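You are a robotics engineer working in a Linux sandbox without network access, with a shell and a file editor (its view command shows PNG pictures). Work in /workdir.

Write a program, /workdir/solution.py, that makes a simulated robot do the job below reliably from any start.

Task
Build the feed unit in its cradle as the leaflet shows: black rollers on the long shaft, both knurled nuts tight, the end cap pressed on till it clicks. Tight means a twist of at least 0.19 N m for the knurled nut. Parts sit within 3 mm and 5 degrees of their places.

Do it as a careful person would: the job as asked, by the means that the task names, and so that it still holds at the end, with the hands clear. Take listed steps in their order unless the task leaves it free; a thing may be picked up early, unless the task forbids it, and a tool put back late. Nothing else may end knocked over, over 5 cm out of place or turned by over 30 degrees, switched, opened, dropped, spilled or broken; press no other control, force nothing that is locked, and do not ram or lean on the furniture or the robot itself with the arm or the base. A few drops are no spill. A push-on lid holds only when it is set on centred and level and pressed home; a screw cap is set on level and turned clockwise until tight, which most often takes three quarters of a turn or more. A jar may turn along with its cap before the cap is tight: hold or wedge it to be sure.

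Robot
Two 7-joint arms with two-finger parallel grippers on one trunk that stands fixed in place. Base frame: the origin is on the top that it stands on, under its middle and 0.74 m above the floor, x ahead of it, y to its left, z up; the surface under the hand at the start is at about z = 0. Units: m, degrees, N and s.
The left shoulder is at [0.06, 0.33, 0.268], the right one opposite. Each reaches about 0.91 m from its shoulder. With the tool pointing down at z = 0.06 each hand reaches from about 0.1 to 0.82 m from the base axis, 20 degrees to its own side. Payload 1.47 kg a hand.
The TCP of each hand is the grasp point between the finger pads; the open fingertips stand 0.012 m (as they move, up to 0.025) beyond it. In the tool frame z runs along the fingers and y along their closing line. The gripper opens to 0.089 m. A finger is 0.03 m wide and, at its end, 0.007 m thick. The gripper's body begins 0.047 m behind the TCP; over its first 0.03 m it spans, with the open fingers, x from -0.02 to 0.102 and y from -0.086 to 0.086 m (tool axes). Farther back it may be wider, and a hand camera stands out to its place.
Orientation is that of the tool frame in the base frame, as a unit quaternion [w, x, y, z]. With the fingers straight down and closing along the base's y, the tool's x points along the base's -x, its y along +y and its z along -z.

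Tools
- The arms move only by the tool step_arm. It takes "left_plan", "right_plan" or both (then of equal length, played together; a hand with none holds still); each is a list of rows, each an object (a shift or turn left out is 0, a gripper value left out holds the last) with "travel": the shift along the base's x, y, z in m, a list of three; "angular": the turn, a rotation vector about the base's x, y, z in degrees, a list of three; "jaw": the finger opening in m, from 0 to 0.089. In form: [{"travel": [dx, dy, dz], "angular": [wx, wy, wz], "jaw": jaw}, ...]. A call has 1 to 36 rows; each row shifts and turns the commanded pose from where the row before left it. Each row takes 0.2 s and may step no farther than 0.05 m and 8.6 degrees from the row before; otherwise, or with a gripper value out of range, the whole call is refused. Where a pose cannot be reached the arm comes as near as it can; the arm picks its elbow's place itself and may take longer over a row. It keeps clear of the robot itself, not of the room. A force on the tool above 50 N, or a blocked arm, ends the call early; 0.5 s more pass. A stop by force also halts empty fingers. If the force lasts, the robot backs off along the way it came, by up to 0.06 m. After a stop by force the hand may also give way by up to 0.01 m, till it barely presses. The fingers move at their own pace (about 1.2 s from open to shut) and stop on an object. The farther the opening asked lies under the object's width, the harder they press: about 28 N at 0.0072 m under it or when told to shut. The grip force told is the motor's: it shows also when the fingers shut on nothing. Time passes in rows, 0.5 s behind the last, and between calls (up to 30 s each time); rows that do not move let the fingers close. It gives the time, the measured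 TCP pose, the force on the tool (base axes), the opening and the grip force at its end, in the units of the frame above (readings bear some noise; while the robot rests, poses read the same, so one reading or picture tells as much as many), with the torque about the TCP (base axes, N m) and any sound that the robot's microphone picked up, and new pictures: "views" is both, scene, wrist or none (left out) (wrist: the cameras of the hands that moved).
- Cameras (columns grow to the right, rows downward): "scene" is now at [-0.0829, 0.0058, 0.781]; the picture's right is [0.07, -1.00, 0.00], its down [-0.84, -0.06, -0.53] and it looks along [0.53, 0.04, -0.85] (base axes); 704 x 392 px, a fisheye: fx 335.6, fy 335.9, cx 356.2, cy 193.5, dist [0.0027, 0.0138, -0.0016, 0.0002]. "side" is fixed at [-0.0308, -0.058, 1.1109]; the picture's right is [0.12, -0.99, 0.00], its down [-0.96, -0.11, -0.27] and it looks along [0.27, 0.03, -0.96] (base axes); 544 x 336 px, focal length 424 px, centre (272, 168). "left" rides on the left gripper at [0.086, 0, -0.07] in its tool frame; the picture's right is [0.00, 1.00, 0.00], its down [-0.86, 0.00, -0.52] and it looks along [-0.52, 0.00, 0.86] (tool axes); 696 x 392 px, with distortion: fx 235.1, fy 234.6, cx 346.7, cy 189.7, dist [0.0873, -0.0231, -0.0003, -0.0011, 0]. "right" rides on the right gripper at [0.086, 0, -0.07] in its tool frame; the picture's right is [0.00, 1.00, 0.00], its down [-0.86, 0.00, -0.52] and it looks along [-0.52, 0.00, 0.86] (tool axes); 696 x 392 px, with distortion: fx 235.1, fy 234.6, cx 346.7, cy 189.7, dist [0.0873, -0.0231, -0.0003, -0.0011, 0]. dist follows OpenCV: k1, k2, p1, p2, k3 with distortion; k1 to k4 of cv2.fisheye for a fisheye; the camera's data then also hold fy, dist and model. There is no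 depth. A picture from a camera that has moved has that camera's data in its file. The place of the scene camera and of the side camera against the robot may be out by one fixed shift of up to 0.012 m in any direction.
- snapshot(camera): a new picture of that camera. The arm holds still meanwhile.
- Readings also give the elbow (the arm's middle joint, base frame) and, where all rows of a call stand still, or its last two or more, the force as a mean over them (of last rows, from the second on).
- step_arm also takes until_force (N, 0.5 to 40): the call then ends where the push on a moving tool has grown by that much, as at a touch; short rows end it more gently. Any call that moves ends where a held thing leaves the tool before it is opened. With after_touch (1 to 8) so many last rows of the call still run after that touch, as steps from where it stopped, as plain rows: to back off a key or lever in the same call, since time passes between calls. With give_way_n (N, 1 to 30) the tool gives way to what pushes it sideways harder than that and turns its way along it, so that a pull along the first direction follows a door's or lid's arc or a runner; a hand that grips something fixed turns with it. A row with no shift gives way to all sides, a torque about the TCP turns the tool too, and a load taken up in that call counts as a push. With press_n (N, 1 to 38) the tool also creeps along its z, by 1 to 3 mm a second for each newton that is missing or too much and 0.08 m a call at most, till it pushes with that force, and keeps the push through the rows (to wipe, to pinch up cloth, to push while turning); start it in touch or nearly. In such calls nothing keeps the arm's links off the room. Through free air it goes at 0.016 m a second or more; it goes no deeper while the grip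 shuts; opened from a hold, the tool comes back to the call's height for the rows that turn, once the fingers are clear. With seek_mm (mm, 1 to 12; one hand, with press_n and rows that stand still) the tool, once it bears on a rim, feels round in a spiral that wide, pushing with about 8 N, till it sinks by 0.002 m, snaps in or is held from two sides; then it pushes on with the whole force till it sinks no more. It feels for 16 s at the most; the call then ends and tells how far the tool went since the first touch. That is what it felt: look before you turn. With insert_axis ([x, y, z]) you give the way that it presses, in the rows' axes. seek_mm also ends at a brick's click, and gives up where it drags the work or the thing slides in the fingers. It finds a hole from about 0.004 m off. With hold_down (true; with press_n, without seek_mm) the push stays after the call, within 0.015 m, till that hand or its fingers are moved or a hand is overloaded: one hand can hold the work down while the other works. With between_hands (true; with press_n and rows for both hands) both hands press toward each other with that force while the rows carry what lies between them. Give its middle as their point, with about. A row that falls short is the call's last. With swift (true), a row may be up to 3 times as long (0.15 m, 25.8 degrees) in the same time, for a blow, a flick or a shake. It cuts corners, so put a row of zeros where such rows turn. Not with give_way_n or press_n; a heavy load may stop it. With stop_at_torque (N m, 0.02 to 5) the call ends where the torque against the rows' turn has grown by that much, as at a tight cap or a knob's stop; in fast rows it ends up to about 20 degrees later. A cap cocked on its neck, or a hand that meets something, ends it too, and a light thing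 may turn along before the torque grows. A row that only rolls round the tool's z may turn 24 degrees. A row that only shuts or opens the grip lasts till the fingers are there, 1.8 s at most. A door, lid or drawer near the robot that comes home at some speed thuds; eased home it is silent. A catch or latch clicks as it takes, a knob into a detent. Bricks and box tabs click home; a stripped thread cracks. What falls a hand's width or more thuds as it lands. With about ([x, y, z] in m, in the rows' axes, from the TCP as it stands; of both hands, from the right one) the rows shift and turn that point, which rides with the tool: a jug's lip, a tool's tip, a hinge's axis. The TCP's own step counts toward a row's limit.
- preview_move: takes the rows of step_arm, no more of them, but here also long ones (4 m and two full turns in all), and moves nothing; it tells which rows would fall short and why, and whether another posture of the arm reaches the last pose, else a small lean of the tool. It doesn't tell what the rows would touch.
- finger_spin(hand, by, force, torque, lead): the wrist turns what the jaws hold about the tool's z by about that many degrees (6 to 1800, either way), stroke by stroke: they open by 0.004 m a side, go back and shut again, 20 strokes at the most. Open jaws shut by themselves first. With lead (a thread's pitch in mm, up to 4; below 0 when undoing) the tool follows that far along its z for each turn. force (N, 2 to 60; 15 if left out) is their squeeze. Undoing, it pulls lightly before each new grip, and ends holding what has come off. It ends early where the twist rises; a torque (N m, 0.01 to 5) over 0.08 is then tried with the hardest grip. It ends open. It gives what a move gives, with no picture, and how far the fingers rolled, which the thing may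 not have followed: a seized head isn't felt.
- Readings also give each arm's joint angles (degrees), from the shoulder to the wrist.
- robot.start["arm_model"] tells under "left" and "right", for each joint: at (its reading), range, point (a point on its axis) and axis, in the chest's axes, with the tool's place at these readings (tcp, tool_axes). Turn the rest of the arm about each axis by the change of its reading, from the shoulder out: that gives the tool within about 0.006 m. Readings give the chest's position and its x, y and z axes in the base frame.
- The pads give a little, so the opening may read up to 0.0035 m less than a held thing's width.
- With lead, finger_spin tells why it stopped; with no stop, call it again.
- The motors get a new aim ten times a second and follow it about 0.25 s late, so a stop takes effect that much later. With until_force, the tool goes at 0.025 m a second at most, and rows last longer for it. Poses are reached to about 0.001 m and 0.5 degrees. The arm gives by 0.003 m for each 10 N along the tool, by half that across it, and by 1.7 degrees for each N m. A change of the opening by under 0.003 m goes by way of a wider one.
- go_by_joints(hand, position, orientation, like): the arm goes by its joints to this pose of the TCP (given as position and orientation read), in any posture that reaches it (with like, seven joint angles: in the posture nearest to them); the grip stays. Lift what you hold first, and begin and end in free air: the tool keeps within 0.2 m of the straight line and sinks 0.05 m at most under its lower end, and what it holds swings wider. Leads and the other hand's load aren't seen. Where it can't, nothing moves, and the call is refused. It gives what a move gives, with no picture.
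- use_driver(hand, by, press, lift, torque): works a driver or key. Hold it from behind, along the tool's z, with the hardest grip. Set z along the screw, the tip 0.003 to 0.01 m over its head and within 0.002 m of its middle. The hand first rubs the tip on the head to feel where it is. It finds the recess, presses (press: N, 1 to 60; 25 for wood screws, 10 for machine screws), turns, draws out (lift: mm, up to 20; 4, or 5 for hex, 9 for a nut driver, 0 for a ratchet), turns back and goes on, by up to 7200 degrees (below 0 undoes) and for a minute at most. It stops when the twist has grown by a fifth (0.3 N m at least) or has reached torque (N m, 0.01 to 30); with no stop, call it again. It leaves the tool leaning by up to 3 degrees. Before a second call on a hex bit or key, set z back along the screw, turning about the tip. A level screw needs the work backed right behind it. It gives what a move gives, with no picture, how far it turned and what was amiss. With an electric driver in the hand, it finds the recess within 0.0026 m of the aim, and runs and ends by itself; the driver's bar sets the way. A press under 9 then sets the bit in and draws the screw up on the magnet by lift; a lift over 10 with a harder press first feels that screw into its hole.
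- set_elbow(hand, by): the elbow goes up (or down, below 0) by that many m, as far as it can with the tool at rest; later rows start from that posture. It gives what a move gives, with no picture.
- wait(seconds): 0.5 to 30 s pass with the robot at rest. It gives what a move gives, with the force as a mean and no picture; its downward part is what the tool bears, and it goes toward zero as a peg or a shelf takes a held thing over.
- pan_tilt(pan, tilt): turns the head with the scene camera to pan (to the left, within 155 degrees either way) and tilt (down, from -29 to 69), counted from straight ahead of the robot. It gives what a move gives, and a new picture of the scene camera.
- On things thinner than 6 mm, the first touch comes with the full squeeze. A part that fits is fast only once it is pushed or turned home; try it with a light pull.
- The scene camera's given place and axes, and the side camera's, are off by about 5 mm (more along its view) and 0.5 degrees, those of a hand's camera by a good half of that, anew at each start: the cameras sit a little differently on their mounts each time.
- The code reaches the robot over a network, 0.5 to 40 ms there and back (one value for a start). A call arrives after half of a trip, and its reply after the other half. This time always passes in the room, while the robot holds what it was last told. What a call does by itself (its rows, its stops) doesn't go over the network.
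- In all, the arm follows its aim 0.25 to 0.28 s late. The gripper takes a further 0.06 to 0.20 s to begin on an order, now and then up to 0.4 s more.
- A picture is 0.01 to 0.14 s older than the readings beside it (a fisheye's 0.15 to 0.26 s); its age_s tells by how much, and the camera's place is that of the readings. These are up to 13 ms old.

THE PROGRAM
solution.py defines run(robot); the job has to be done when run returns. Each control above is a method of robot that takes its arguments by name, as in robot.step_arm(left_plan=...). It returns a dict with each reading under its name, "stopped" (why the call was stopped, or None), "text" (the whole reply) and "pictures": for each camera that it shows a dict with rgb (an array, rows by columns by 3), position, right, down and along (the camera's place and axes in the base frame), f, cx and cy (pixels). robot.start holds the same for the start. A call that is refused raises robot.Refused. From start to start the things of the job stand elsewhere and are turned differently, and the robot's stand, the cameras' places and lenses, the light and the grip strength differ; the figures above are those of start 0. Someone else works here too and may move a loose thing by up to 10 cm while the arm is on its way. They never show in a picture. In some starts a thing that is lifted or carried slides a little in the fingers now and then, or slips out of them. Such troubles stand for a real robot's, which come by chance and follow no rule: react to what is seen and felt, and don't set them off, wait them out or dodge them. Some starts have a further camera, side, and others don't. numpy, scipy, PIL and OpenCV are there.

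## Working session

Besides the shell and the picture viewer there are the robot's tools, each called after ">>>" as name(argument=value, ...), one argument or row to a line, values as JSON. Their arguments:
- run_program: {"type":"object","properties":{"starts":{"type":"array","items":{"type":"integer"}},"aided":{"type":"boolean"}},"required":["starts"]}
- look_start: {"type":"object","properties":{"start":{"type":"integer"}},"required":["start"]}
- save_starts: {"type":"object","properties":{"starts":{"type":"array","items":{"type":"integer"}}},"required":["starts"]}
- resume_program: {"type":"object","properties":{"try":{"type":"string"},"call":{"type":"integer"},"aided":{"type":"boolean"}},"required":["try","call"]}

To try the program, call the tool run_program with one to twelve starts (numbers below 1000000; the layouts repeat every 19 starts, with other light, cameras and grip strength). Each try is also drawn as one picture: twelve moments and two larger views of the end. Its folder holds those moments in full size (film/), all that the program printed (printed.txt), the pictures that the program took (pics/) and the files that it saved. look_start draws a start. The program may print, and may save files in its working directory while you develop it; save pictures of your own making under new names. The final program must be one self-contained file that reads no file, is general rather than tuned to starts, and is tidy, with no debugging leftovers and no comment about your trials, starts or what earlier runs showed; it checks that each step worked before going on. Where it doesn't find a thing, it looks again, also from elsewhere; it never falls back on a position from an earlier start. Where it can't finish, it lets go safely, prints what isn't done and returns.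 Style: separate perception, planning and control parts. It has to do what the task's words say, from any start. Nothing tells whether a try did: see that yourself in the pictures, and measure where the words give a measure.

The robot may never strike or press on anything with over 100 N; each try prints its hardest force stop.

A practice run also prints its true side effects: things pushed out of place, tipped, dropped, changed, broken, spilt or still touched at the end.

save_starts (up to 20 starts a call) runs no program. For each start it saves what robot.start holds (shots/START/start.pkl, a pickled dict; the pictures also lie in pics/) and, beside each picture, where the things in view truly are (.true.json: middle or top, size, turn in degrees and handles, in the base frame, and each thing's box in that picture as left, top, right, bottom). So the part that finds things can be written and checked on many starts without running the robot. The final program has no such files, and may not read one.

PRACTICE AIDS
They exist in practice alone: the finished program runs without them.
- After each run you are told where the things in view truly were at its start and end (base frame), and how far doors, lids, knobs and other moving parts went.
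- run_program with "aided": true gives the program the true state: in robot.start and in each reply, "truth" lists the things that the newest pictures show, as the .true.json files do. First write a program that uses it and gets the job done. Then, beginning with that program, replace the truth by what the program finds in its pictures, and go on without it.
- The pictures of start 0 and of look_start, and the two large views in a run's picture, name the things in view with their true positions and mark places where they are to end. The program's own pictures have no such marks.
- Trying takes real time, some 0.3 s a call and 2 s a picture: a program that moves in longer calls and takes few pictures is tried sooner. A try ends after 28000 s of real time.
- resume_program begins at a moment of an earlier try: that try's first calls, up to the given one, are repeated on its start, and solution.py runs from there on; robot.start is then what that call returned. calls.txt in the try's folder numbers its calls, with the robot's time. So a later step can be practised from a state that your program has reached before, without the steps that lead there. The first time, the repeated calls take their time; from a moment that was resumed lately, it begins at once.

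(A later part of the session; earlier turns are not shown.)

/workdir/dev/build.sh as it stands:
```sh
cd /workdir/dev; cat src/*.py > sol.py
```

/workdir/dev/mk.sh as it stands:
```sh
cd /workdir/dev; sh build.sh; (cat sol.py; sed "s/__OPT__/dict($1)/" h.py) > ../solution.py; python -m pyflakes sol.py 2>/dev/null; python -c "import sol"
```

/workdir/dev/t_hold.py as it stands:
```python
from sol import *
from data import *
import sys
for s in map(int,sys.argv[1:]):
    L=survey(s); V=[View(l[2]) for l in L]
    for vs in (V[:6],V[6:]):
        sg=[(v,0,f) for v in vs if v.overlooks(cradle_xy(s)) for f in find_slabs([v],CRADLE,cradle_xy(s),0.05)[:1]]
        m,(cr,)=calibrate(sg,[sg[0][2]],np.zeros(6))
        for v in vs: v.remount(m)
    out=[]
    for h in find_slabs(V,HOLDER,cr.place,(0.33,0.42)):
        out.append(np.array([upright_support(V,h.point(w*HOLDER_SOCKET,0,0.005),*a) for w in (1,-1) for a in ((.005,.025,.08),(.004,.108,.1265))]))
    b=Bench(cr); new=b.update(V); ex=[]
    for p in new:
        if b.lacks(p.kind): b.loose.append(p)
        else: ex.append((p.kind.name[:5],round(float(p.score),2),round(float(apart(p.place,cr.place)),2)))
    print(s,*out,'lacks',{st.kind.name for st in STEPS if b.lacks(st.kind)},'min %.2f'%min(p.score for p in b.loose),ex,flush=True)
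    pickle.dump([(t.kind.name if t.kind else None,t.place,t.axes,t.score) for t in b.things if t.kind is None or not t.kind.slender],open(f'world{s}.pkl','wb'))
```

```bash
cd /workdir/dev; export OMP_NUM_THREADS=1; sh build.sh; sed -i 's/^    pickle.dump(\[(t.kind.name.*$//' t_hold.py; tail -3 t_hold.py; (timeout 550 python t_plan.py 0 1 2 3 4 5 6 7 8 9 10 11 12 13 14 15 16 17 18 > /tmp/p.txt 2>&1 &); timeout 550 python t_hold.py 0 1 2 3 4 5 6 7 8 9 10 11 12 13 14 15 16 17 18 2>&1 | sed 's/\[0[^]]*\]//g'; cat /tmp/p.txt
```

```text
        else: ex.append((p.kind.name[:5],round(float(p.score),2),round(float(apart(p.place,cr.place)),2)))
    print(s,*out,'lacks',{st.kind.name for st in STEPS if b.lacks(st.kind)},'min %.2f'%min(p.score for p in b.loose),ex,flush=True)

0   lacks set() min 0.41 []
1    lacks set() min 0.50 [('end c', 0.57, 0.42)]
2   lacks set() min 0.40 [('end c', 0.45, 0.42), ('end c', 0.41, 0.43), ('knurl', 0.31, 0.46), ('knurl', 0.33, 0.46)]
3   lacks set() min 0.37 [('end c', 0.33, 0.28), ('white', 0.3, 0.36), ('end c', 0.28, 0.42)]
4   lacks set() min 0.50 [('belt ', 0.32, 0.41), ('end c', 0.33, 0.42)]
5  lacks set() min 0.36 [('end c', 0.33, 0.29), ('end c', 0.31, 0.42)]
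6   lacks set() min 0.51 [('end c', 0.52, 0.42), ('belt ', 0.29, 0.41)]
7  lacks set() min 0.43 [('end c', 0.45, 0.42), ('knurl', 0.32, 0.47)]
8    lacks set() min 0.50 [('end c', 0.53, 0.42), ('belt ', 0.33, 0.41)]
9   lacks set() min 0.40 [('end c', 0.32, 0.3), ('end c', 0.52, 0.42), ('flang', 0.3, 0.41)]
10   lacks set() min 0.48 [('end c', 0.55, 0.42), ('belt ', 0.3, 0.41)]
11    lacks set() min 0.45 [('end c', 0.35, 0.42)]
12  lacks set() min 0.46 [('end c', 0.48, 0.42), ('knurl', 0.32, 0.43)]
13   lacks set() min 0.48 [('belt ', 0.32, 0.41), ('end c', 0.3, 0.42)]
14   lacks set() min 0.48 [('end c', 0.4, 0.42)]
15  lacks set() min 0.43 [('end c', 0.41, 0.42)]
16   lacks set() min 0.49 [('end c', 0.48, 0.42), ('belt ', 0.28, 0.41), ('knurl', 0.3, 0.47)]
17    lacks set() min 0.38 [('end c', 0.45, 0.42), ('end c', 0.42, 0.43), ('flang', 0.31, 0.41)]
18  lacks set() min 0.46 [('knurl', 0.31, 0.34), ('end c', 0.47, 0.42), ('knurl', 0.3, 0.47)]
0 t10 [bla:R1.1(24>24 x9)] [fla:L1.2(8>8 x1)] [spa:R1.3(8>8 x9)] low:L1.4(0>0 x-12)
1 t11 [whi:L0.8(8>8 x0)] [knu:L1.2(15>15 x10)] [fla:L1.7(15>15 x1)] [fla:L1.2(8>8 x1)] [fla:L1.3(-20>-20 x-2)] [spa:R1.6(24>24 x9)] low:R0.8(0>0 x-8)
2 t10 [knu:L1.0(8>8 x0)] [knu:L1.1(15>15 x10)] [fla:L1.3(8>8 x1)] low:L0.8(0>0 x-8)
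3 t9 [bla:R0.9(8>8 x-0)] [end:R0.9(0>0 x-0)] [knu:R1.2(15>15 x7)] [spa:R1.2(8>8 x9)] [low:R3.6(32>32 x-42)] low:R0.9(0>0 x-8)
4 t9 [whi:R0.9(8>8 x-0)] [bel:R1.1(8>8 x0)] [spa:R1.3(15>15 x9)] [fla:L1.2(8>8 x1)] [fla:L1.2(24>24 x2)] low:L0.8(0>0 x-8)
5 t7 [spa:R1.4(15>15 x9)] [spa:R1.6(15>15 x6)] [bla:R0.9(15>15 x-0)] [knu:R1.1(15>15 x10)] [fla:R1.2(24>24 x2)] low:R0.8(0>0 x-8)
6 t8 [whi:R1.1(-20>-20 x-6)] [spa:R1.5(24>24 x9)] [end:R1.4(32>32 x9)] low:R0.9(0>0 x-8)
7 t8 [whi:L0.8(8>8 x0)] [spa:R1.7(-20>-20 x-9)] low:R0.9(0>0 x-8) top:R1.4(-20>-20 x0)
8 t9 [spa:R1.4(15>15 x9)] [whi:R1.0(32>32 x9)] [spa:R1.3(15>15 x9)] [fla:L1.3(15>15 x1)] low:L0.9(0>0 x-8)
9 t7 [whi:R0.9(8>8 x-0)] [bla:R1.0(-20>-20 x-6)] [spa:R1.5(24>24 x9)] low:R1.1(0>0 x-6)
10 t9 [bel:L1.0(0>0 x-9)] [spa:L1.3(8>8 x9)] [end:R1.5(32>32 x9)] [fla:L1.3(15>15 x1)] low:L0.9(0>0 x-10)
11 t9 [end:R1.4(24>24 x9)] [knu:R1.1(8>8 x0)] [spa:L1.2(0>0 x-6)] [fla:L1.1(8>8 x1)] [spa:L1.6(0>0 x-3)] low:L1.3(0>0 x-10)
12 t9 [whi:R1.0(15>15 x0)] [bel:R1.1(8>8 x0)] [spa:R1.4(15>15 x9)] [end:R1.2(-20>-20 x-9)] low:R0.8(0>0 x-8)
13 t10 [spa:R1.4(15>15 x9)] [bla:R0.8(-10>-10 x0)] [spa:R1.2(8>8 x3)] [knu:L1.4(24>24 x10)] [bel:L1.1(8>8 x-0)] [fla:L1.1(15>15 x1)] low:L0.9(0>0 x-8)
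14 t9 [bla:R1.1(15>15 x-3)] [knu:L1.4(-20>-20 x-10)] [spa:R1.3(8>8 x9)] [fla:L1.3(15>15 x1)] low:L0.9(0>0 x-8)
15 t10 [whi:R0.9(8>8 x-0)] [whi:R1.0(15>15 x0)] [bel:R0.9(0>0 x0)] [spa:R1.2(8>8 x9)] [bla:R0.9(0>0 x-6)] [spa:R1.3(15>15 x9)] [spa:R1.8(32>32 x9)] low:R2.7(-10>-10 x-28)
16 t9 [spa:R1.4(8>8 x9)] [end:R1.4(-30>-30 x-9)] low:R2.1(0>0 x-14)
17 t9 [bel:L0.9(0>0 x-3)] [bla:R1.0(15>15 x-0)] [spa:R1.2(8>8 x9)] [spa:R1.2(8>8 x9)] [knu:R1.2(0>0 x-0)] low:R1.1(0>0 x-6)
18 t9 [whi:R1.2(32>32 x9)] [spa:R1.3(15>15 x9)] [bla:R0.8(0>0 x-9)] [spa:R1.3(15>15 x9)] [fla:R1.1(8>8 x1)] [fla:R1.1(8>8 x1)] low:R0.8(0>0 x-8)
```

```bash
cd /workdir/dev; sh mk.sh ""; cp -r src src_021
```

```text
(no output)
```

>>> run_program(
  starts=[38,39,40,41,42,44,46,47,51,52,55,56],
  aided=true,
)

```text
start 38: the program ran to its end; ended at 1146 s after 587 calls; force stops 5, the hardest at 58 N; side effects: none; picture: runs/021_start38/film.png
truly, at the start (base frame, m): lower frame middle [0.474, 0.236, 0.054], turned -87.0 degrees; top plate middle [0.466, -0.138, 0.005], turned -88.0 degrees; flanged bush middle [0.247, 0.241, 0.009], turned 103.0 degrees; flanged bush middle [0.129, 0.006, 0.009], turned -19.0 degrees; flanged bush middle [0.189, 0.032, 0.009], turned 157.0 degrees; flanged bush middle [0.238, -0.087, 0.009], turned 41.0 degrees; long drive shaft middle [0.392, 0.274, 0.068], turned -90.0 degrees; short idler shaft middle [0.392, 0.226, 0.056], turned -90.0 degrees; rubber roller middle [0.167, -0.089, 0.01], turned -126.0 degrees; spacer sleeve middle [0.396, -0.123, 0.006], turned -153.0 degrees; rubber roller middle [0.189, -0.293, 0.01], turned -40.0 degrees; spacer sleeve middle [0.345, -0.281, 0.006], turned -91.0 degrees; nylon roller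 middle [0.426, 0.073, 0.01], turned -117.0 degrees; spacer sleeve middle [0.401, -0.345, 0.006], turned -88.0 degrees; nylon roller middle [0.487, 0.005, 0.01], turned -79.0 degrees; belt pulley middle [0.333, -0.225, 0.007], turned -39.0 degrees
truly, at the end (base frame, m): lower frame middle [0.322, -0.025, 0.062], turned -90.0 degrees; top plate middle [0.466, -0.138, 0.005], turned -88.0 degrees; flanged bush middle [0.322, -0.01, 0.019], turned 81.0 degrees; flanged bush middle [0.129, 0.006, 0.009], turned -19.0 degrees; flanged bush middle [0.322, -0.04, 0.019], turned 164.0 degrees; flanged bush middle [0.238, -0.087, 0.009], turned 41.0 degrees; long drive shaft middle [0.322, -0.01, 0.073], turned -130.0 degrees; short idler shaft middle [0.322, -0.041, 0.061], turned -130.0 degrees; spacer sleeve middle [0.322, -0.04, 0.066], turned -12.0 degrees; rubber roller middle [0.322, -0.01, 0.05], turned -147.0 degrees; rubber roller middle [0.189, -0.293, 0.01], turned -40.0 degrees; spacer sleeve middle [0.322, -0.01, 0.066], turned -57.0 degrees; nylon roller middle [0.322, -0.041, 0.05], turned -120.0 degrees; nylon roller middle [0.487, 0.005, 0.01], turned -79.0 degrees; belt pulley middle [0.333, -0.225, 0.007], turned -39.0 degrees; knurled nut middle [0.38, 0.136, 0.007], turned 107.0 degrees

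start 39: the program ran to its end; ended at 1593 s after 718 calls; force stops 0; side effects: none; picture: runs/021_start39/film.png
truly, at the start (base frame, m): lower frame middle [0.44, 0.032, 0.054], turned 92.0 degrees; top plate middle [0.386, -0.282, 0.005], turned 80.0 degrees; flanged bush middle [0.429, 0.173, 0.009], turned 161.0 degrees; flanged bush middle [0.064, 0.087, 0.009], turned 61.0 degrees; flanged bush middle [0.215, 0.304, 0.009], turned 59.0 degrees; flanged bush middle [0.211, 0.17, 0.009], turned 57.0 degrees; long drive shaft middle [0.392, 0.274, 0.068], turned -90.0 degrees; short idler shaft middle [0.392, 0.226, 0.056], turned -90.0 degrees; spacer sleeve middle [0.259, -0.135, 0.006], turned 136.0 degrees; rubber roller middle [0.246, -0.191, 0.01], turned 85.0 degrees; spacer sleeve middle [0.229, 0.069, 0.006], turned -28.0 degrees; rubber roller middle [0.559, -0.311, 0.01], turned -14.0 degrees; spacer sleeve middle [0.183, -0.257, 0.006], turned -62.0 degrees; nylon roller middle [0.452, -0.12, 0.01], turned -43.0 degrees; spacer sleeve middle [0.206, -0.045, 0.006], turned -110.0 degrees; nylon roller middle [0.273, -0.305, 0.01], turned 80.0 degrees
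truly, at the end (base frame, m): lower frame middle [0.322, -0.025, 0.062], turned 90.0 degrees; top plate middle [0.322, -0.025, 0.1], turned 90.0 degrees; flanged bush middle [0.322, -0.041, 0.019], turned 151.0 degrees; flanged bush middle [0.321, -0.01, 0.019], turned 75.0 degrees; flanged bush middle [0.322, -0.04, 0.104], turned -10.0 degrees; flanged bush middle [0.322, -0.01, 0.104], turned 81.0 degrees; long drive shaft middle [0.322, -0.01, 0.073], turned -130.0 degrees; short idler shaft middle [0.322, -0.04, 0.061], turned -130.0 degrees; spacer sleeve middle [0.321, -0.01, 0.066], turned -179.0 degrees; rubber roller middle [0.321, -0.01, 0.05], turned 99.0 degrees; spacer sleeve middle [0.321, -0.04, 0.034], turned -23.0 degrees; rubber roller middle [0.322, -0.01, 0.082], turned 36.0 degrees; spacer sleeve middle [0.322, -0.04, 0.066], turned -35.0 degrees; nylon roller middle [0.322, -0.04, 0.082], turned -23.0 degrees; spacer sleeve middle [0.321, -0.01, 0.034], turned -97.0 degrees; nylon roller middle [0.321, -0.04, 0.05], turned 76.0 degrees

start 40: the program ran to its end; ended at 1275 s after 538 calls; force stops 0; side effects: none; picture: runs/021_start40/film.png
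truly, at the start (base frame, m): lower frame middle [0.482, 0.076, 0.054], turned -96.0 degrees; top plate middle [0.48, -0.122, 0.005], turned -109.0 degrees; flanged bush middle [0.181, 0.087, 0.009], turned 83.0 degrees; flanged bush middle [0.583, 0.234, 0.009], turned 147.0 degrees; flanged bush middle [0.246, 0.068, 0.009], turned 102.0 degrees; flanged bush middle [0.422, 0.014, 0.009], turned 56.0 degrees; long drive shaft middle [0.392, 0.274, 0.068], turned -90.0 degrees; short idler shaft middle [0.392, 0.226, 0.056], turned -90.0 degrees; spacer sleeve middle [0.22, 0.006, 0.006], turned -92.0 degrees; rubber roller middle [0.383, 0.089, 0.01], turned 157.0 degrees; spacer sleeve middle [0.344, -0.342, 0.006], turned -26.0 degrees; rubber roller middle [0.231, -0.048, 0.01], turned 179.0 degrees; spacer sleeve middle [0.327, -0.257, 0.006], turned 88.0 degrees; nylon roller middle [0.349, -0.164, 0.01], turned 146.0 degrees; spacer sleeve middle [0.475, -0.249, 0.006], turned -95.0 degrees; nylon roller middle [0.392, -0.055, 0.01], turned -141.0 degrees
truly, at the end (base frame, m): lower frame middle [0.322, -0.025, 0.062], turned -90.0 degrees; top plate middle [0.322, -0.025, 0.1], turned -91.0 degrees; flanged bush middle [0.322, -0.009, 0.104], turned 50.0 degrees; flanged bush middle [0.322, -0.04, 0.019], turned 104.0 degrees; flanged bush middle [0.322, -0.01, 0.019], turned 45.0 degrees; long drive shaft middle [0.322, -0.009, 0.073], turned -131.0 degrees; short idler shaft middle [0.322, -0.04, 0.061], turned -130.0 degrees; spacer sleeve middle [0.322, -0.01, 0.034], turned -96.0 degrees; rubber roller middle [0.322, -0.01, 0.082], turned 177.0 degrees; spacer sleeve middle [0.322, -0.04, 0.066], turned 24.0 degrees; rubber roller middle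 [0.322, -0.01, 0.05], turned -167.0 degrees; spacer sleeve middle [0.322, -0.04, 0.034], turned 93.0 degrees; nylon roller middle [0.322, -0.04, 0.05], turned 156.0 degrees; spacer sleeve middle [0.322, -0.01, 0.066], turned -51.0 degrees; nylon roller middle [0.322, -0.04, 0.082], turned -61.0 degrees; belt pulley middle [0.322, -0.009, 0.12], turned 61.0 degrees

start 41: the program ran to its end; ended at 1566 s after 750 calls; force stops 0; side effects: none; picture: runs/021_start41/film.png
truly, at the start (base frame, m): lower frame middle [0.193, -0.342, 0.054], turned -78.0 degrees; top plate middle [0.399, -0.496, 0.005], turned 173.0 degrees; flanged bush middle [0.435, -0.327, 0.009], turned -124.0 degrees; flanged bush middle [0.305, -0.04, 0.009], turned -13.0 degrees; flanged bush middle [0.447, -0.232, 0.009], turned -114.0 degrees; flanged bush middle [0.443, -0.171, 0.009], turned 63.0 degrees; long drive shaft middle [0.392, -0.026, 0.068], turned -90.0 degrees; short idler shaft middle [0.392, -0.074, 0.056], turned -90.0 degrees; spacer sleeve middle [0.252, -0.581, 0.006], turned 40.0 degrees; rubber roller middle [0.162, -0.507, 0.01], turned -157.0 degrees; spacer sleeve middle [0.257, -0.249, 0.006], turned -99.0 degrees; rubber roller middle [0.27, -0.528, 0.01], turned 110.0 degrees; spacer sleeve middle [0.135, -0.615, 0.006], turned -127.0 degrees; nylon roller middle [0.466, -0.598, 0.01], turned -3.0 degrees; spacer sleeve middle [0.473, -0.423, 0.006], turned -145.0 degrees; nylon roller middle [0.407, -0.417, 0.01], turned 105.0 degrees
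truly, at the end (base frame, m): lower frame middle [0.322, -0.325, 0.062], turned 90.0 degrees; top plate middle [0.322, -0.324, 0.1], turned -90.0 degrees; flanged bush middle [0.322, -0.309, 0.019], turned -127.0 degrees; flanged bush middle [0.322, -0.34, 0.019], turned -49.0 degrees; flanged bush middle [0.322, -0.34, 0.104], turned -74.0 degrees; flanged bush middle [0.323, -0.309, 0.104], turned 45.0 degrees; long drive shaft middle [0.322, -0.309, 0.073], turned -129.0 degrees; short idler shaft middle [0.322, -0.34, 0.061], turned -130.0 degrees; rubber roller middle [0.322, -0.309, 0.082], turned -98.0 degrees; rubber roller middle [0.322, -0.309, 0.05], turned 158.0 degrees; spacer sleeve middle [0.322, -0.309, 0.034], turned -67.0 degrees; nylon roller middle [0.322, -0.34, 0.05], turned 18.0 degrees; spacer sleeve middle [0.322, -0.34, 0.034], turned -102.0 degrees; nylon roller middle [0.321, -0.34, 0.082], turned 145.0 degrees; belt pulley middle [0.323, -0.309, 0.12], turned 91.0 degrees; knurled nut middle [0.322, -0.265, 0.112], turned 9.0 degrees

start 42: the program ran to its end; ended at 1695 s after 721 calls; force stops 0; side effects: none; picture: runs/021_start42/film.png
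truly, at the start (base frame, m): lower frame middle [0.449, 0.068, 0.054], turned -87.0 degrees; top plate middle [0.463, -0.134, 0.005], turned -89.0 degrees; flanged bush middle [0.121, -0.022, 0.009], turned -171.0 degrees; flanged bush middle [0.263, -0.192, 0.009], turned 89.0 degrees; flanged bush middle [0.151, 0.244, 0.009], turned 9.0 degrees; flanged bush middle [0.246, 0.247, 0.009], turned 59.0 degrees; long drive shaft middle [0.392, 0.274, 0.068], turned -90.0 degrees; short idler shaft middle [0.392, 0.226, 0.056], turned -90.0 degrees; spacer sleeve middle [0.442, -0.28, 0.006], turned 159.0 degrees; rubber roller middle [0.393, -0.264, 0.01], turned 171.0 degrees; spacer sleeve middle [0.188, -0.213, 0.006], turned 115.0 degrees; rubber roller middle [0.143, -0.09, 0.01], turned -163.0 degrees; spacer sleeve middle [0.422, -0.323, 0.006], turned 40.0 degrees; nylon roller middle [0.301, -0.303, 0.01], turned -174.0 degrees; spacer sleeve middle [0.229, -0.128, 0.006], turned 75.0 degrees; nylon roller middle [0.181, -0.163, 0.01], turned -34.0 degrees
truly, at the end (base frame, m): lower frame middle [0.322, -0.025, 0.062], turned -90.0 degrees; top plate middle [0.322, -0.024, 0.1], turned -90.0 degrees; flanged bush middle [0.323, -0.008, 0.104], turned 160.0 degrees; flanged bush middle [0.322, -0.04, 0.104], turned 99.0 degrees; flanged bush middle [0.322, -0.04, 0.019], turned -14.0 degrees; flanged bush middle [0.322, -0.009, 0.019], turned 45.0 degrees; long drive shaft middle [0.322, -0.009, 0.073], turned -4.0 degrees; short idler shaft middle [0.322, -0.04, 0.061], turned -129.0 degrees; spacer sleeve middle [0.322, -0.04, 0.066], turned -170.0 degrees; rubber roller middle [0.322, -0.009, 0.082], turned -149.0 degrees; spacer sleeve middle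 [0.322, -0.009, 0.034], turned 153.0 degrees; rubber roller middle [0.322, -0.009, 0.05], turned -133.0 degrees; spacer sleeve middle [0.322, -0.009, 0.066], turned 95.0 degrees; nylon roller middle [0.322, -0.04, 0.082], turned -134.0 degrees; spacer sleeve middle [0.322, -0.04, 0.034], turned 83.0 degrees; nylon roller middle [0.322, -0.04, 0.05], turned -53.0 degrees

start 44: the program ran to its end; ended at 197 s after 116 calls; force stops 0; side effects: none; picture: runs/021_start44/film.png
truly, at the start (base frame, m): lower frame middle [0.119, -0.098, 0.054], turned 161.0 degrees; top plate middle [0.425, -0.313, 0.005], turned -116.0 degrees; flanged bush middle [0.341, 0.053, 0.009], turned 14.0 degrees; flanged bush middle [0.331, 0.134, 0.009], turned 118.0 degrees; flanged bush middle [0.234, -0.145, 0.009], turned -8.0 degrees; flanged bush middle [0.148, 0.111, 0.009], turned 92.0 degrees; long drive shaft middle [0.392, 0.174, 0.068], turned -90.0 degrees; short idler shaft middle [0.392, 0.126, 0.056], turned -90.0 degrees; spacer sleeve middle [0.407, -0.195, 0.006], turned -59.0 degrees; rubber roller middle [0.449, -0.068, 0.01], turned 12.0 degrees; spacer sleeve middle [0.511, -0.413, 0.006], turned -84.0 degrees; rubber roller middle [0.417, -0.143, 0.01], turned -122.0 degrees; nylon roller middle [0.436, -0.012, 0.01], turned 43.0 degrees; spacer sleeve middle [0.361, -0.418, 0.006], turned -56.0 degrees; nylon roller middle [0.212, -0.327, 0.01], turned 61.0 degrees; belt pulley middle [0.285, -0.44, 0.007], turned -55.0 degrees
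truly, at the end (base frame, m): lower frame middle [0.119, -0.098, 0.054], turned 161.0 degrees; top plate middle [0.425, -0.313, 0.005], turned -116.0 degrees; flanged bush middle [0.341, 0.053, 0.009], turned 14.0 degrees; flanged bush middle [0.331, 0.134, 0.009], turned 118.0 degrees; flanged bush middle [0.234, -0.145, 0.009], turned -8.0 degrees; flanged bush middle [0.148, 0.111, 0.009], turned 92.0 degrees; long drive shaft middle [0.392, 0.174, 0.068], turned -90.0 degrees; short idler shaft middle [0.392, 0.126, 0.056], turned -90.0 degrees; spacer sleeve middle [0.407, -0.195, 0.006], turned -59.0 degrees; rubber roller middle [0.449, -0.068, 0.01], turned 12.0 degrees; spacer sleeve middle [0.511, -0.413, 0.006], turned -84.0 degrees; rubber roller middle [0.417, -0.143, 0.01], turned -122.0 degrees; nylon roller middle [0.436, -0.012, 0.01], turned 43.0 degrees; spacer sleeve middle [0.361, -0.418, 0.006], turned -56.0 degrees; nylon roller middle [0.321, -0.345, 0.01], turned 51.0 degrees; belt pulley middle [0.285, -0.44, 0.007], turned -55.0 degrees

start 46: the program ran to its end; ended at 330 s after 182 calls; force stops 0; side effects: none; picture: runs/021_start46/film.png
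truly, at the start (base frame, m): lower frame middle [0.475, 0.106, 0.054], turned -78.0 degrees; top plate middle [0.463, -0.075, 0.005], turned -90.0 degrees; flanged bush middle [0.203, 0.001, 0.009], turned 143.0 degrees; flanged bush middle [0.238, 0.303, 0.009], turned -169.0 degrees; flanged bush middle [0.222, 0.064, 0.009], turned -111.0 degrees; flanged bush middle [0.35, 0.207, 0.009], turned 127.0 degrees; long drive shaft middle [0.392, 0.274, 0.068], turned -90.0 degrees; short idler shaft middle [0.392, 0.226, 0.056], turned -90.0 degrees; spacer sleeve middle [0.404, -0.003, 0.006], turned 87.0 degrees; rubber roller middle [0.459, -0.2, 0.01], turned 124.0 degrees; spacer sleeve middle [0.231, -0.254, 0.006], turned 127.0 degrees; rubber roller middle [0.459, -0.317, 0.01], turned 178.0 degrees; spacer sleeve middle [0.138, -0.164, 0.006], turned 41.0 degrees; nylon roller middle [0.157, -0.289, 0.01], turned -9.0 degrees; spacer sleeve middle [0.444, -0.265, 0.006], turned -89.0 degrees; nylon roller middle [0.356, -0.161, 0.01], turned 176.0 degrees
truly, at the end (base frame, m): lower frame middle [0.475, 0.106, 0.054], turned -78.0 degrees; top plate middle [0.463, -0.075, 0.005], turned -90.0 degrees; flanged bush middle [0.203, 0.001, 0.009], turned 143.0 degrees; flanged bush middle [0.381, 0.135, 0.009], turned 161.0 degrees; flanged bush middle [0.222, 0.064, 0.009], turned -111.0 degrees; flanged bush middle [0.35, 0.207, 0.009], turned 127.0 degrees; long drive shaft middle [0.392, 0.274, 0.068], turned -90.0 degrees; short idler shaft middle [0.392, 0.226, 0.056], turned -90.0 degrees; spacer sleeve middle [0.404, -0.003, 0.006], turned 87.0 degrees; rubber roller middle [0.459, -0.2, 0.01], turned 124.0 degrees; spacer sleeve middle [0.322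, -0.306, 0.006], turned 106.0 degrees; rubber roller middle [0.459, -0.317, 0.01], turned 178.0 degrees; spacer sleeve middle [0.302, -0.225, 0.006], turned 1.0 degrees; nylon roller middle [0.155, -0.285, 0.01], turned -11.0 degrees; spacer sleeve middle [0.444, -0.265, 0.006], turned -89.0 degrees; nylon roller middle [0.356, -0.161, 0.01], turned 176.0 degrees

start 47: the program ran to its end; ended at 1874 s after 817 calls; force stops 0; side effects: none; picture: runs/021_start47/film.png
truly, at the start (base frame, m): lower frame middle [0.443, -0.09, 0.054], turned -112.0 degrees; top plate middle [0.437, -0.286, 0.005], turned 6.0 degrees; flanged bush middle [0.192, 0.012, 0.009], turned 9.0 degrees; flanged bush middle [0.22, 0.149, 0.009], turned -107.0 degrees; flanged bush middle [0.194, -0.1, 0.009], turned 52.0 degrees; flanged bush middle [0.502, 0.113, 0.009], turned -99.0 degrees; long drive shaft middle [0.392, 0.074, 0.068], turned -90.0 degrees; short idler shaft middle [0.392, 0.026, 0.056], turned -90.0 degrees; spacer sleeve middle [0.368, -0.365, 0.006], turned 151.0 degrees; rubber roller middle [0.185, -0.243, 0.01], turned -25.0 degrees; spacer sleeve middle [0.377, -0.525, 0.006], turned -136.0 degrees; rubber roller middle [0.441, -0.386, 0.01], turned 153.0 degrees; spacer sleeve middle [0.303, -0.403, 0.006], turned -117.0 degrees; nylon roller middle [0.4, -0.213, 0.01], turned -50.0 degrees; nylon roller middle [0.258, -0.425, 0.01], turned 78.0 degrees; belt pulley middle [0.155, -0.546, 0.007], turned 113.0 degrees
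truly, at the end (base frame, m): lower frame middle [0.322, -0.225, 0.062], turned -90.0 degrees; top plate middle [0.322, -0.224, 0.1], turned 89.0 degrees; flanged bush middle [0.322, -0.24, 0.019], turned -45.0 degrees; flanged bush middle [0.323, -0.208, 0.104], turned -166.0 degrees; flanged bush middle [0.322, -0.24, 0.104], turned -136.0 degrees; flanged bush middle [0.322, -0.209, 0.019], turned -118.0 degrees; long drive shaft middle [0.322, -0.209, 0.073], turned -121.0 degrees; short idler shaft middle [0.322, -0.24, 0.061], turned -121.0 degrees; rubber roller middle [0.322, -0.209, 0.082], turned -46.0 degrees; rubber roller middle [0.322, -0.209, 0.05], turned -170.0 degrees; nylon roller middle [0.322, -0.24, 0.082], turned -123.0 degrees; nylon roller middle [0.322, -0.24, 0.05], turned 126.0 degrees; belt pulley middle [0.323, -0.208, 0.12], turned -156.0 degrees; knurled nut middle [0.322, -0.165, 0.112], turned -49.0 degrees; knurled nut middle [0.322, -0.285, 0.112], turned 86.0 degrees; bearing roller middle [0.208, -0.717, 0.013], turned -90.0 degrees

start 51: the program ran to its end; ended at 1565 s after 760 calls; force stops 0; side effects: none; picture: runs/021_start51/film.png
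truly, at the start (base frame, m): lower frame middle [0.462, 0.078, 0.054], turned -78.0 degrees; top plate middle [0.46, -0.114, 0.005], turned 71.0 degrees; flanged bush middle [0.43, 0.318, 0.009], turned 4.0 degrees; flanged bush middle [0.075, 0.158, 0.009], turned 8.0 degrees; flanged bush middle [0.23, -0.135, 0.009], turned 157.0 degrees; flanged bush middle [0.371, 0.065, 0.009], turned 157.0 degrees; long drive shaft middle [0.392, 0.274, 0.068], turned -90.0 degrees; short idler shaft middle [0.392, 0.226, 0.056], turned -90.0 degrees; spacer sleeve middle [0.164, 0.025, 0.006], turned 178.0 degrees; rubber roller middle [0.422, -0.305, 0.01], turned -136.0 degrees; spacer sleeve middle [0.126, -0.171, 0.006], turned 123.0 degrees; rubber roller middle [0.236, -0.261, 0.01], turned 147.0 degrees; spacer sleeve middle [0.172, -0.011, 0.006], turned -164.0 degrees; nylon roller middle [0.236, -0.033, 0.01], turned -64.0 degrees; spacer sleeve middle [0.179, -0.172, 0.006], turned 140.0 degrees; nylon roller middle [0.413, -0.241, 0.01], turned 57.0 degrees
truly, at the end (base frame, m): lower frame middle [0.322, -0.025, 0.062], turned -90.0 degrees; top plate middle [0.322, -0.024, 0.1], turned 90.0 degrees; flanged bush middle [0.322, -0.009, 0.019], turned 85.0 degrees; flanged bush middle [0.321, -0.04, 0.019], turned 164.0 degrees; flanged bush middle [0.322, -0.04, 0.104], turned 76.0 degrees; long drive shaft middle [0.322, -0.009, 0.073], turned -131.0 degrees; short idler shaft middle [0.322, -0.04, 0.061], turned -120.0 degrees; spacer sleeve middle [0.322, -0.04, 0.066], turned 150.0 degrees; rubber roller middle [0.322, -0.009, 0.082], turned -97.0 degrees; spacer sleeve middle [0.322, -0.04, 0.034], turned 98.0 degrees; rubber roller middle [0.322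, -0.009, 0.05], turned -176.0 degrees; spacer sleeve middle [0.322, -0.009, 0.066], turned 175.0 degrees; nylon roller middle [0.322, -0.04, 0.082], turned -114.0 degrees; spacer sleeve middle [0.322, -0.009, 0.034], turned -172.0 degrees; nylon roller middle [0.322, -0.04, 0.05], turned 95.0 degrees; belt pulley middle [0.323, -0.009, 0.12], turned -141.0 degrees

start 52: the program ran to its end; ended at 1325 s after 596 calls; force stops 0; side effects: none; picture: runs/021_start52/film.png
truly, at the start (base frame, m): lower frame middle [0.475, 0.194, 0.054], turned 101.0 degrees; top plate middle [0.374, -0.153, 0.005], turned 31.0 degrees; flanged bush middle [0.109, 0.172, 0.009], turned 153.0 degrees; flanged bush middle [0.342, 0.103, 0.009], turned -83.0 degrees; flanged bush middle [0.218, -0.026, 0.009], turned -80.0 degrees; flanged bush middle [0.537, 0.255, 0.009], turned -85.0 degrees; long drive shaft middle [0.392, 0.274, 0.068], turned -90.0 degrees; short idler shaft middle [0.392, 0.226, 0.056], turned -90.0 degrees; spacer sleeve middle [0.497, -0.249, 0.006], turned 139.0 degrees; rubber roller middle [0.167, -0.214, 0.01], turned -176.0 degrees; spacer sleeve middle [0.477, -0.189, 0.006], turned -128.0 degrees; rubber roller middle [0.165, 0.006, 0.01], turned -129.0 degrees; spacer sleeve middle [0.256, -0.241, 0.006], turned 22.0 degrees; nylon roller middle [0.386, -0.249, 0.01], turned 94.0 degrees; spacer sleeve middle [0.575, -0.317, 0.006], turned 26.0 degrees; nylon roller middle [0.462, 0.05, 0.01], turned -23.0 degrees
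truly, at the end (base frame, m): lower frame middle [0.322, -0.025, 0.062], turned 90.0 degrees; top plate middle [0.322, -0.025, 0.1], turned 90.0 degrees; flanged bush middle [0.322, -0.009, 0.019], turned 125.0 degrees; flanged bush middle [0.323, -0.009, 0.104], turned -64.0 degrees; flanged bush middle [0.322, -0.04, 0.019], turned -106.0 degrees; flanged bush middle [0.322, -0.04, 0.104], turned -156.0 degrees; long drive shaft middle [0.322, -0.009, 0.073], turned -130.0 degrees; short idler shaft middle [0.322, -0.04, 0.061], turned -130.0 degrees; spacer sleeve middle [0.322, -0.04, 0.066], turned 166.0 degrees; rubber roller middle [0.322, -0.009, 0.05], turned -168.0 degrees; rubber roller middle [0.322, -0.009, 0.082], turned -148.0 degrees; nylon roller middle [0.322, -0.04, 0.082], turned 124.0 degrees; spacer sleeve middle [0.322, -0.009, 0.066], turned 77.0 degrees; nylon roller middle [0.322, -0.04, 0.05], turned -11.0 degrees; belt pulley middle [0.323, -0.01, 0.12], turned -90.0 degrees; knurled nut middle [0.322, 0.035, 0.112], turned 135.0 degrees

start 55: the program ran to its end; ended at 312 s after 148 calls; force stops 3, the hardest at 54 N; side effects: none; picture: runs/021_start55/film.png
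truly, at the start (base frame, m): lower frame middle [0.472, 0.07, 0.054], turned -91.0 degrees; top plate middle [0.451, -0.112, 0.005], turned -92.0 degrees; flanged bush middle [0.378, 0.14, 0.009], turned -79.0 degrees; flanged bush middle [0.158, -0.047, 0.009], turned 95.0 degrees; flanged bush middle [0.405, 0.094, 0.009], turned 91.0 degrees; flanged bush middle [0.341, -0.204, 0.009], turned -132.0 degrees; long drive shaft middle [0.392, 0.274, 0.068], turned -90.0 degrees; short idler shaft middle [0.392, 0.226, 0.056], turned -90.0 degrees; spacer sleeve middle [0.233, -0.02, 0.006], turned 46.0 degrees; rubber roller middle [0.317, -0.26, 0.01], turned -174.0 degrees; spacer sleeve middle [0.269, -0.315, 0.006], turned 81.0 degrees; rubber roller middle [0.204, -0.247, 0.01], turned 102.0 degrees; spacer sleeve middle [0.194, -0.164, 0.006], turned 102.0 degrees; nylon roller middle [0.255, -0.165, 0.01], turned -132.0 degrees; spacer sleeve middle [0.476, -0.236, 0.006], turned -96.0 degrees; nylon roller middle [0.216, -0.09, 0.01], turned 86.0 degrees
truly, at the end (base frame, m): lower frame middle [0.472, 0.07, 0.054], turned -91.0 degrees; top plate middle [0.451, -0.112, 0.005], turned -92.0 degrees; flanged bush middle [0.378, 0.14, 0.009], turned -79.0 degrees; flanged bush middle [0.158, -0.047, 0.009], turned 95.0 degrees; flanged bush middle [0.405, 0.094, 0.009], turned 91.0 degrees; flanged bush middle [0.341, -0.204, 0.009], turned -132.0 degrees; long drive shaft middle [0.392, 0.274, 0.068], turned -90.0 degrees; short idler shaft middle [0.392, 0.226, 0.056], turned -90.0 degrees; spacer sleeve middle [0.233, -0.02, 0.006], turned 46.0 degrees; rubber roller middle [0.317, -0.26, 0.01], turned -174.0 degrees; spacer sleeve middle [0.269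, -0.315, 0.006], turned 81.0 degrees; rubber roller middle [0.204, -0.247, 0.01], turned 102.0 degrees; spacer sleeve middle [0.194, -0.164, 0.006], turned 102.0 degrees; nylon roller middle [0.255, -0.165, 0.01], turned -132.0 degrees; spacer sleeve middle [0.476, -0.236, 0.006], turned -96.0 degrees; nylon roller middle [0.216, -0.09, 0.01], turned 86.0 degrees

start 56: the program ran to its end; ended at 1338 s after 606 calls; force stops 0; side effects: none; picture: runs/021_start56/film.png
truly, at the start (base frame, m): lower frame middle [0.475, -0.009, 0.054], turned -94.0 degrees; top plate middle [0.468, -0.231, 0.005], turned -80.0 degrees; flanged bush middle [0.231, -0.186, 0.009], turned -81.0 degrees; flanged bush middle [0.418, -0.056, 0.009], turned -127.0 degrees; flanged bush middle [0.362, 0.011, 0.009], turned 56.0 degrees; long drive shaft middle [0.392, 0.174, 0.068], turned -90.0 degrees; short idler shaft middle [0.392, 0.126, 0.056], turned -90.0 degrees; spacer sleeve middle [0.252, -0.316, 0.006], turned 152.0 degrees; rubber roller middle [0.265, -0.416, 0.01], turned -99.0 degrees; spacer sleeve middle [0.363, -0.473, 0.006], turned -68.0 degrees; rubber roller middle [0.389, -0.228, 0.01], turned -62.0 degrees; spacer sleeve middle [0.231, -0.266, 0.006], turned -81.0 degrees; nylon roller middle [0.13, -0.408, 0.01], turned 10.0 degrees; spacer sleeve middle [0.296, -0.464, 0.006], turned 91.0 degrees; nylon roller middle [0.552, -0.42, 0.01], turned -95.0 degrees; belt pulley middle [0.375, -0.309, 0.007], turned 82.0 degrees
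truly, at the end (base frame, m): lower frame middle [0.322, -0.125, 0.062], turned -90.0 degrees; top plate middle [0.322, -0.125, 0.1], turned -90.0 degrees; flanged bush middle [0.322, -0.14, 0.019], turned -91.0 degrees; flanged bush middle [0.323, -0.109, 0.104], turned -135.0 degrees; flanged bush middle [0.322, -0.14, 0.104], turned -64.0 degrees; flanged bush middle [0.322, -0.109, 0.019], turned 45.0 degrees; long drive shaft middle [0.322, -0.109, 0.073], turned -111.0 degrees; short idler shaft middle [0.322, -0.14, 0.061], turned -110.0 degrees; spacer sleeve middle [0.322, -0.14, 0.066], turned 124.0 degrees; rubber roller middle [0.322, -0.109, 0.05], turned -130.0 degrees; spacer sleeve middle [0.322, -0.14, 0.034], turned -1.0 degrees; rubber roller middle [0.322, -0.109, 0.082], turned 17.0 degrees; spacer sleeve middle [0.322, -0.109, 0.034], turned -54.0 degrees; nylon roller middle [0.322, -0.14, 0.05], turned 36.0 degrees; spacer sleeve middle [0.322, -0.109, 0.066], turned 154.0 degrees; nylon roller middle [0.322, -0.14, 0.082], turned -56.0 degrees
```

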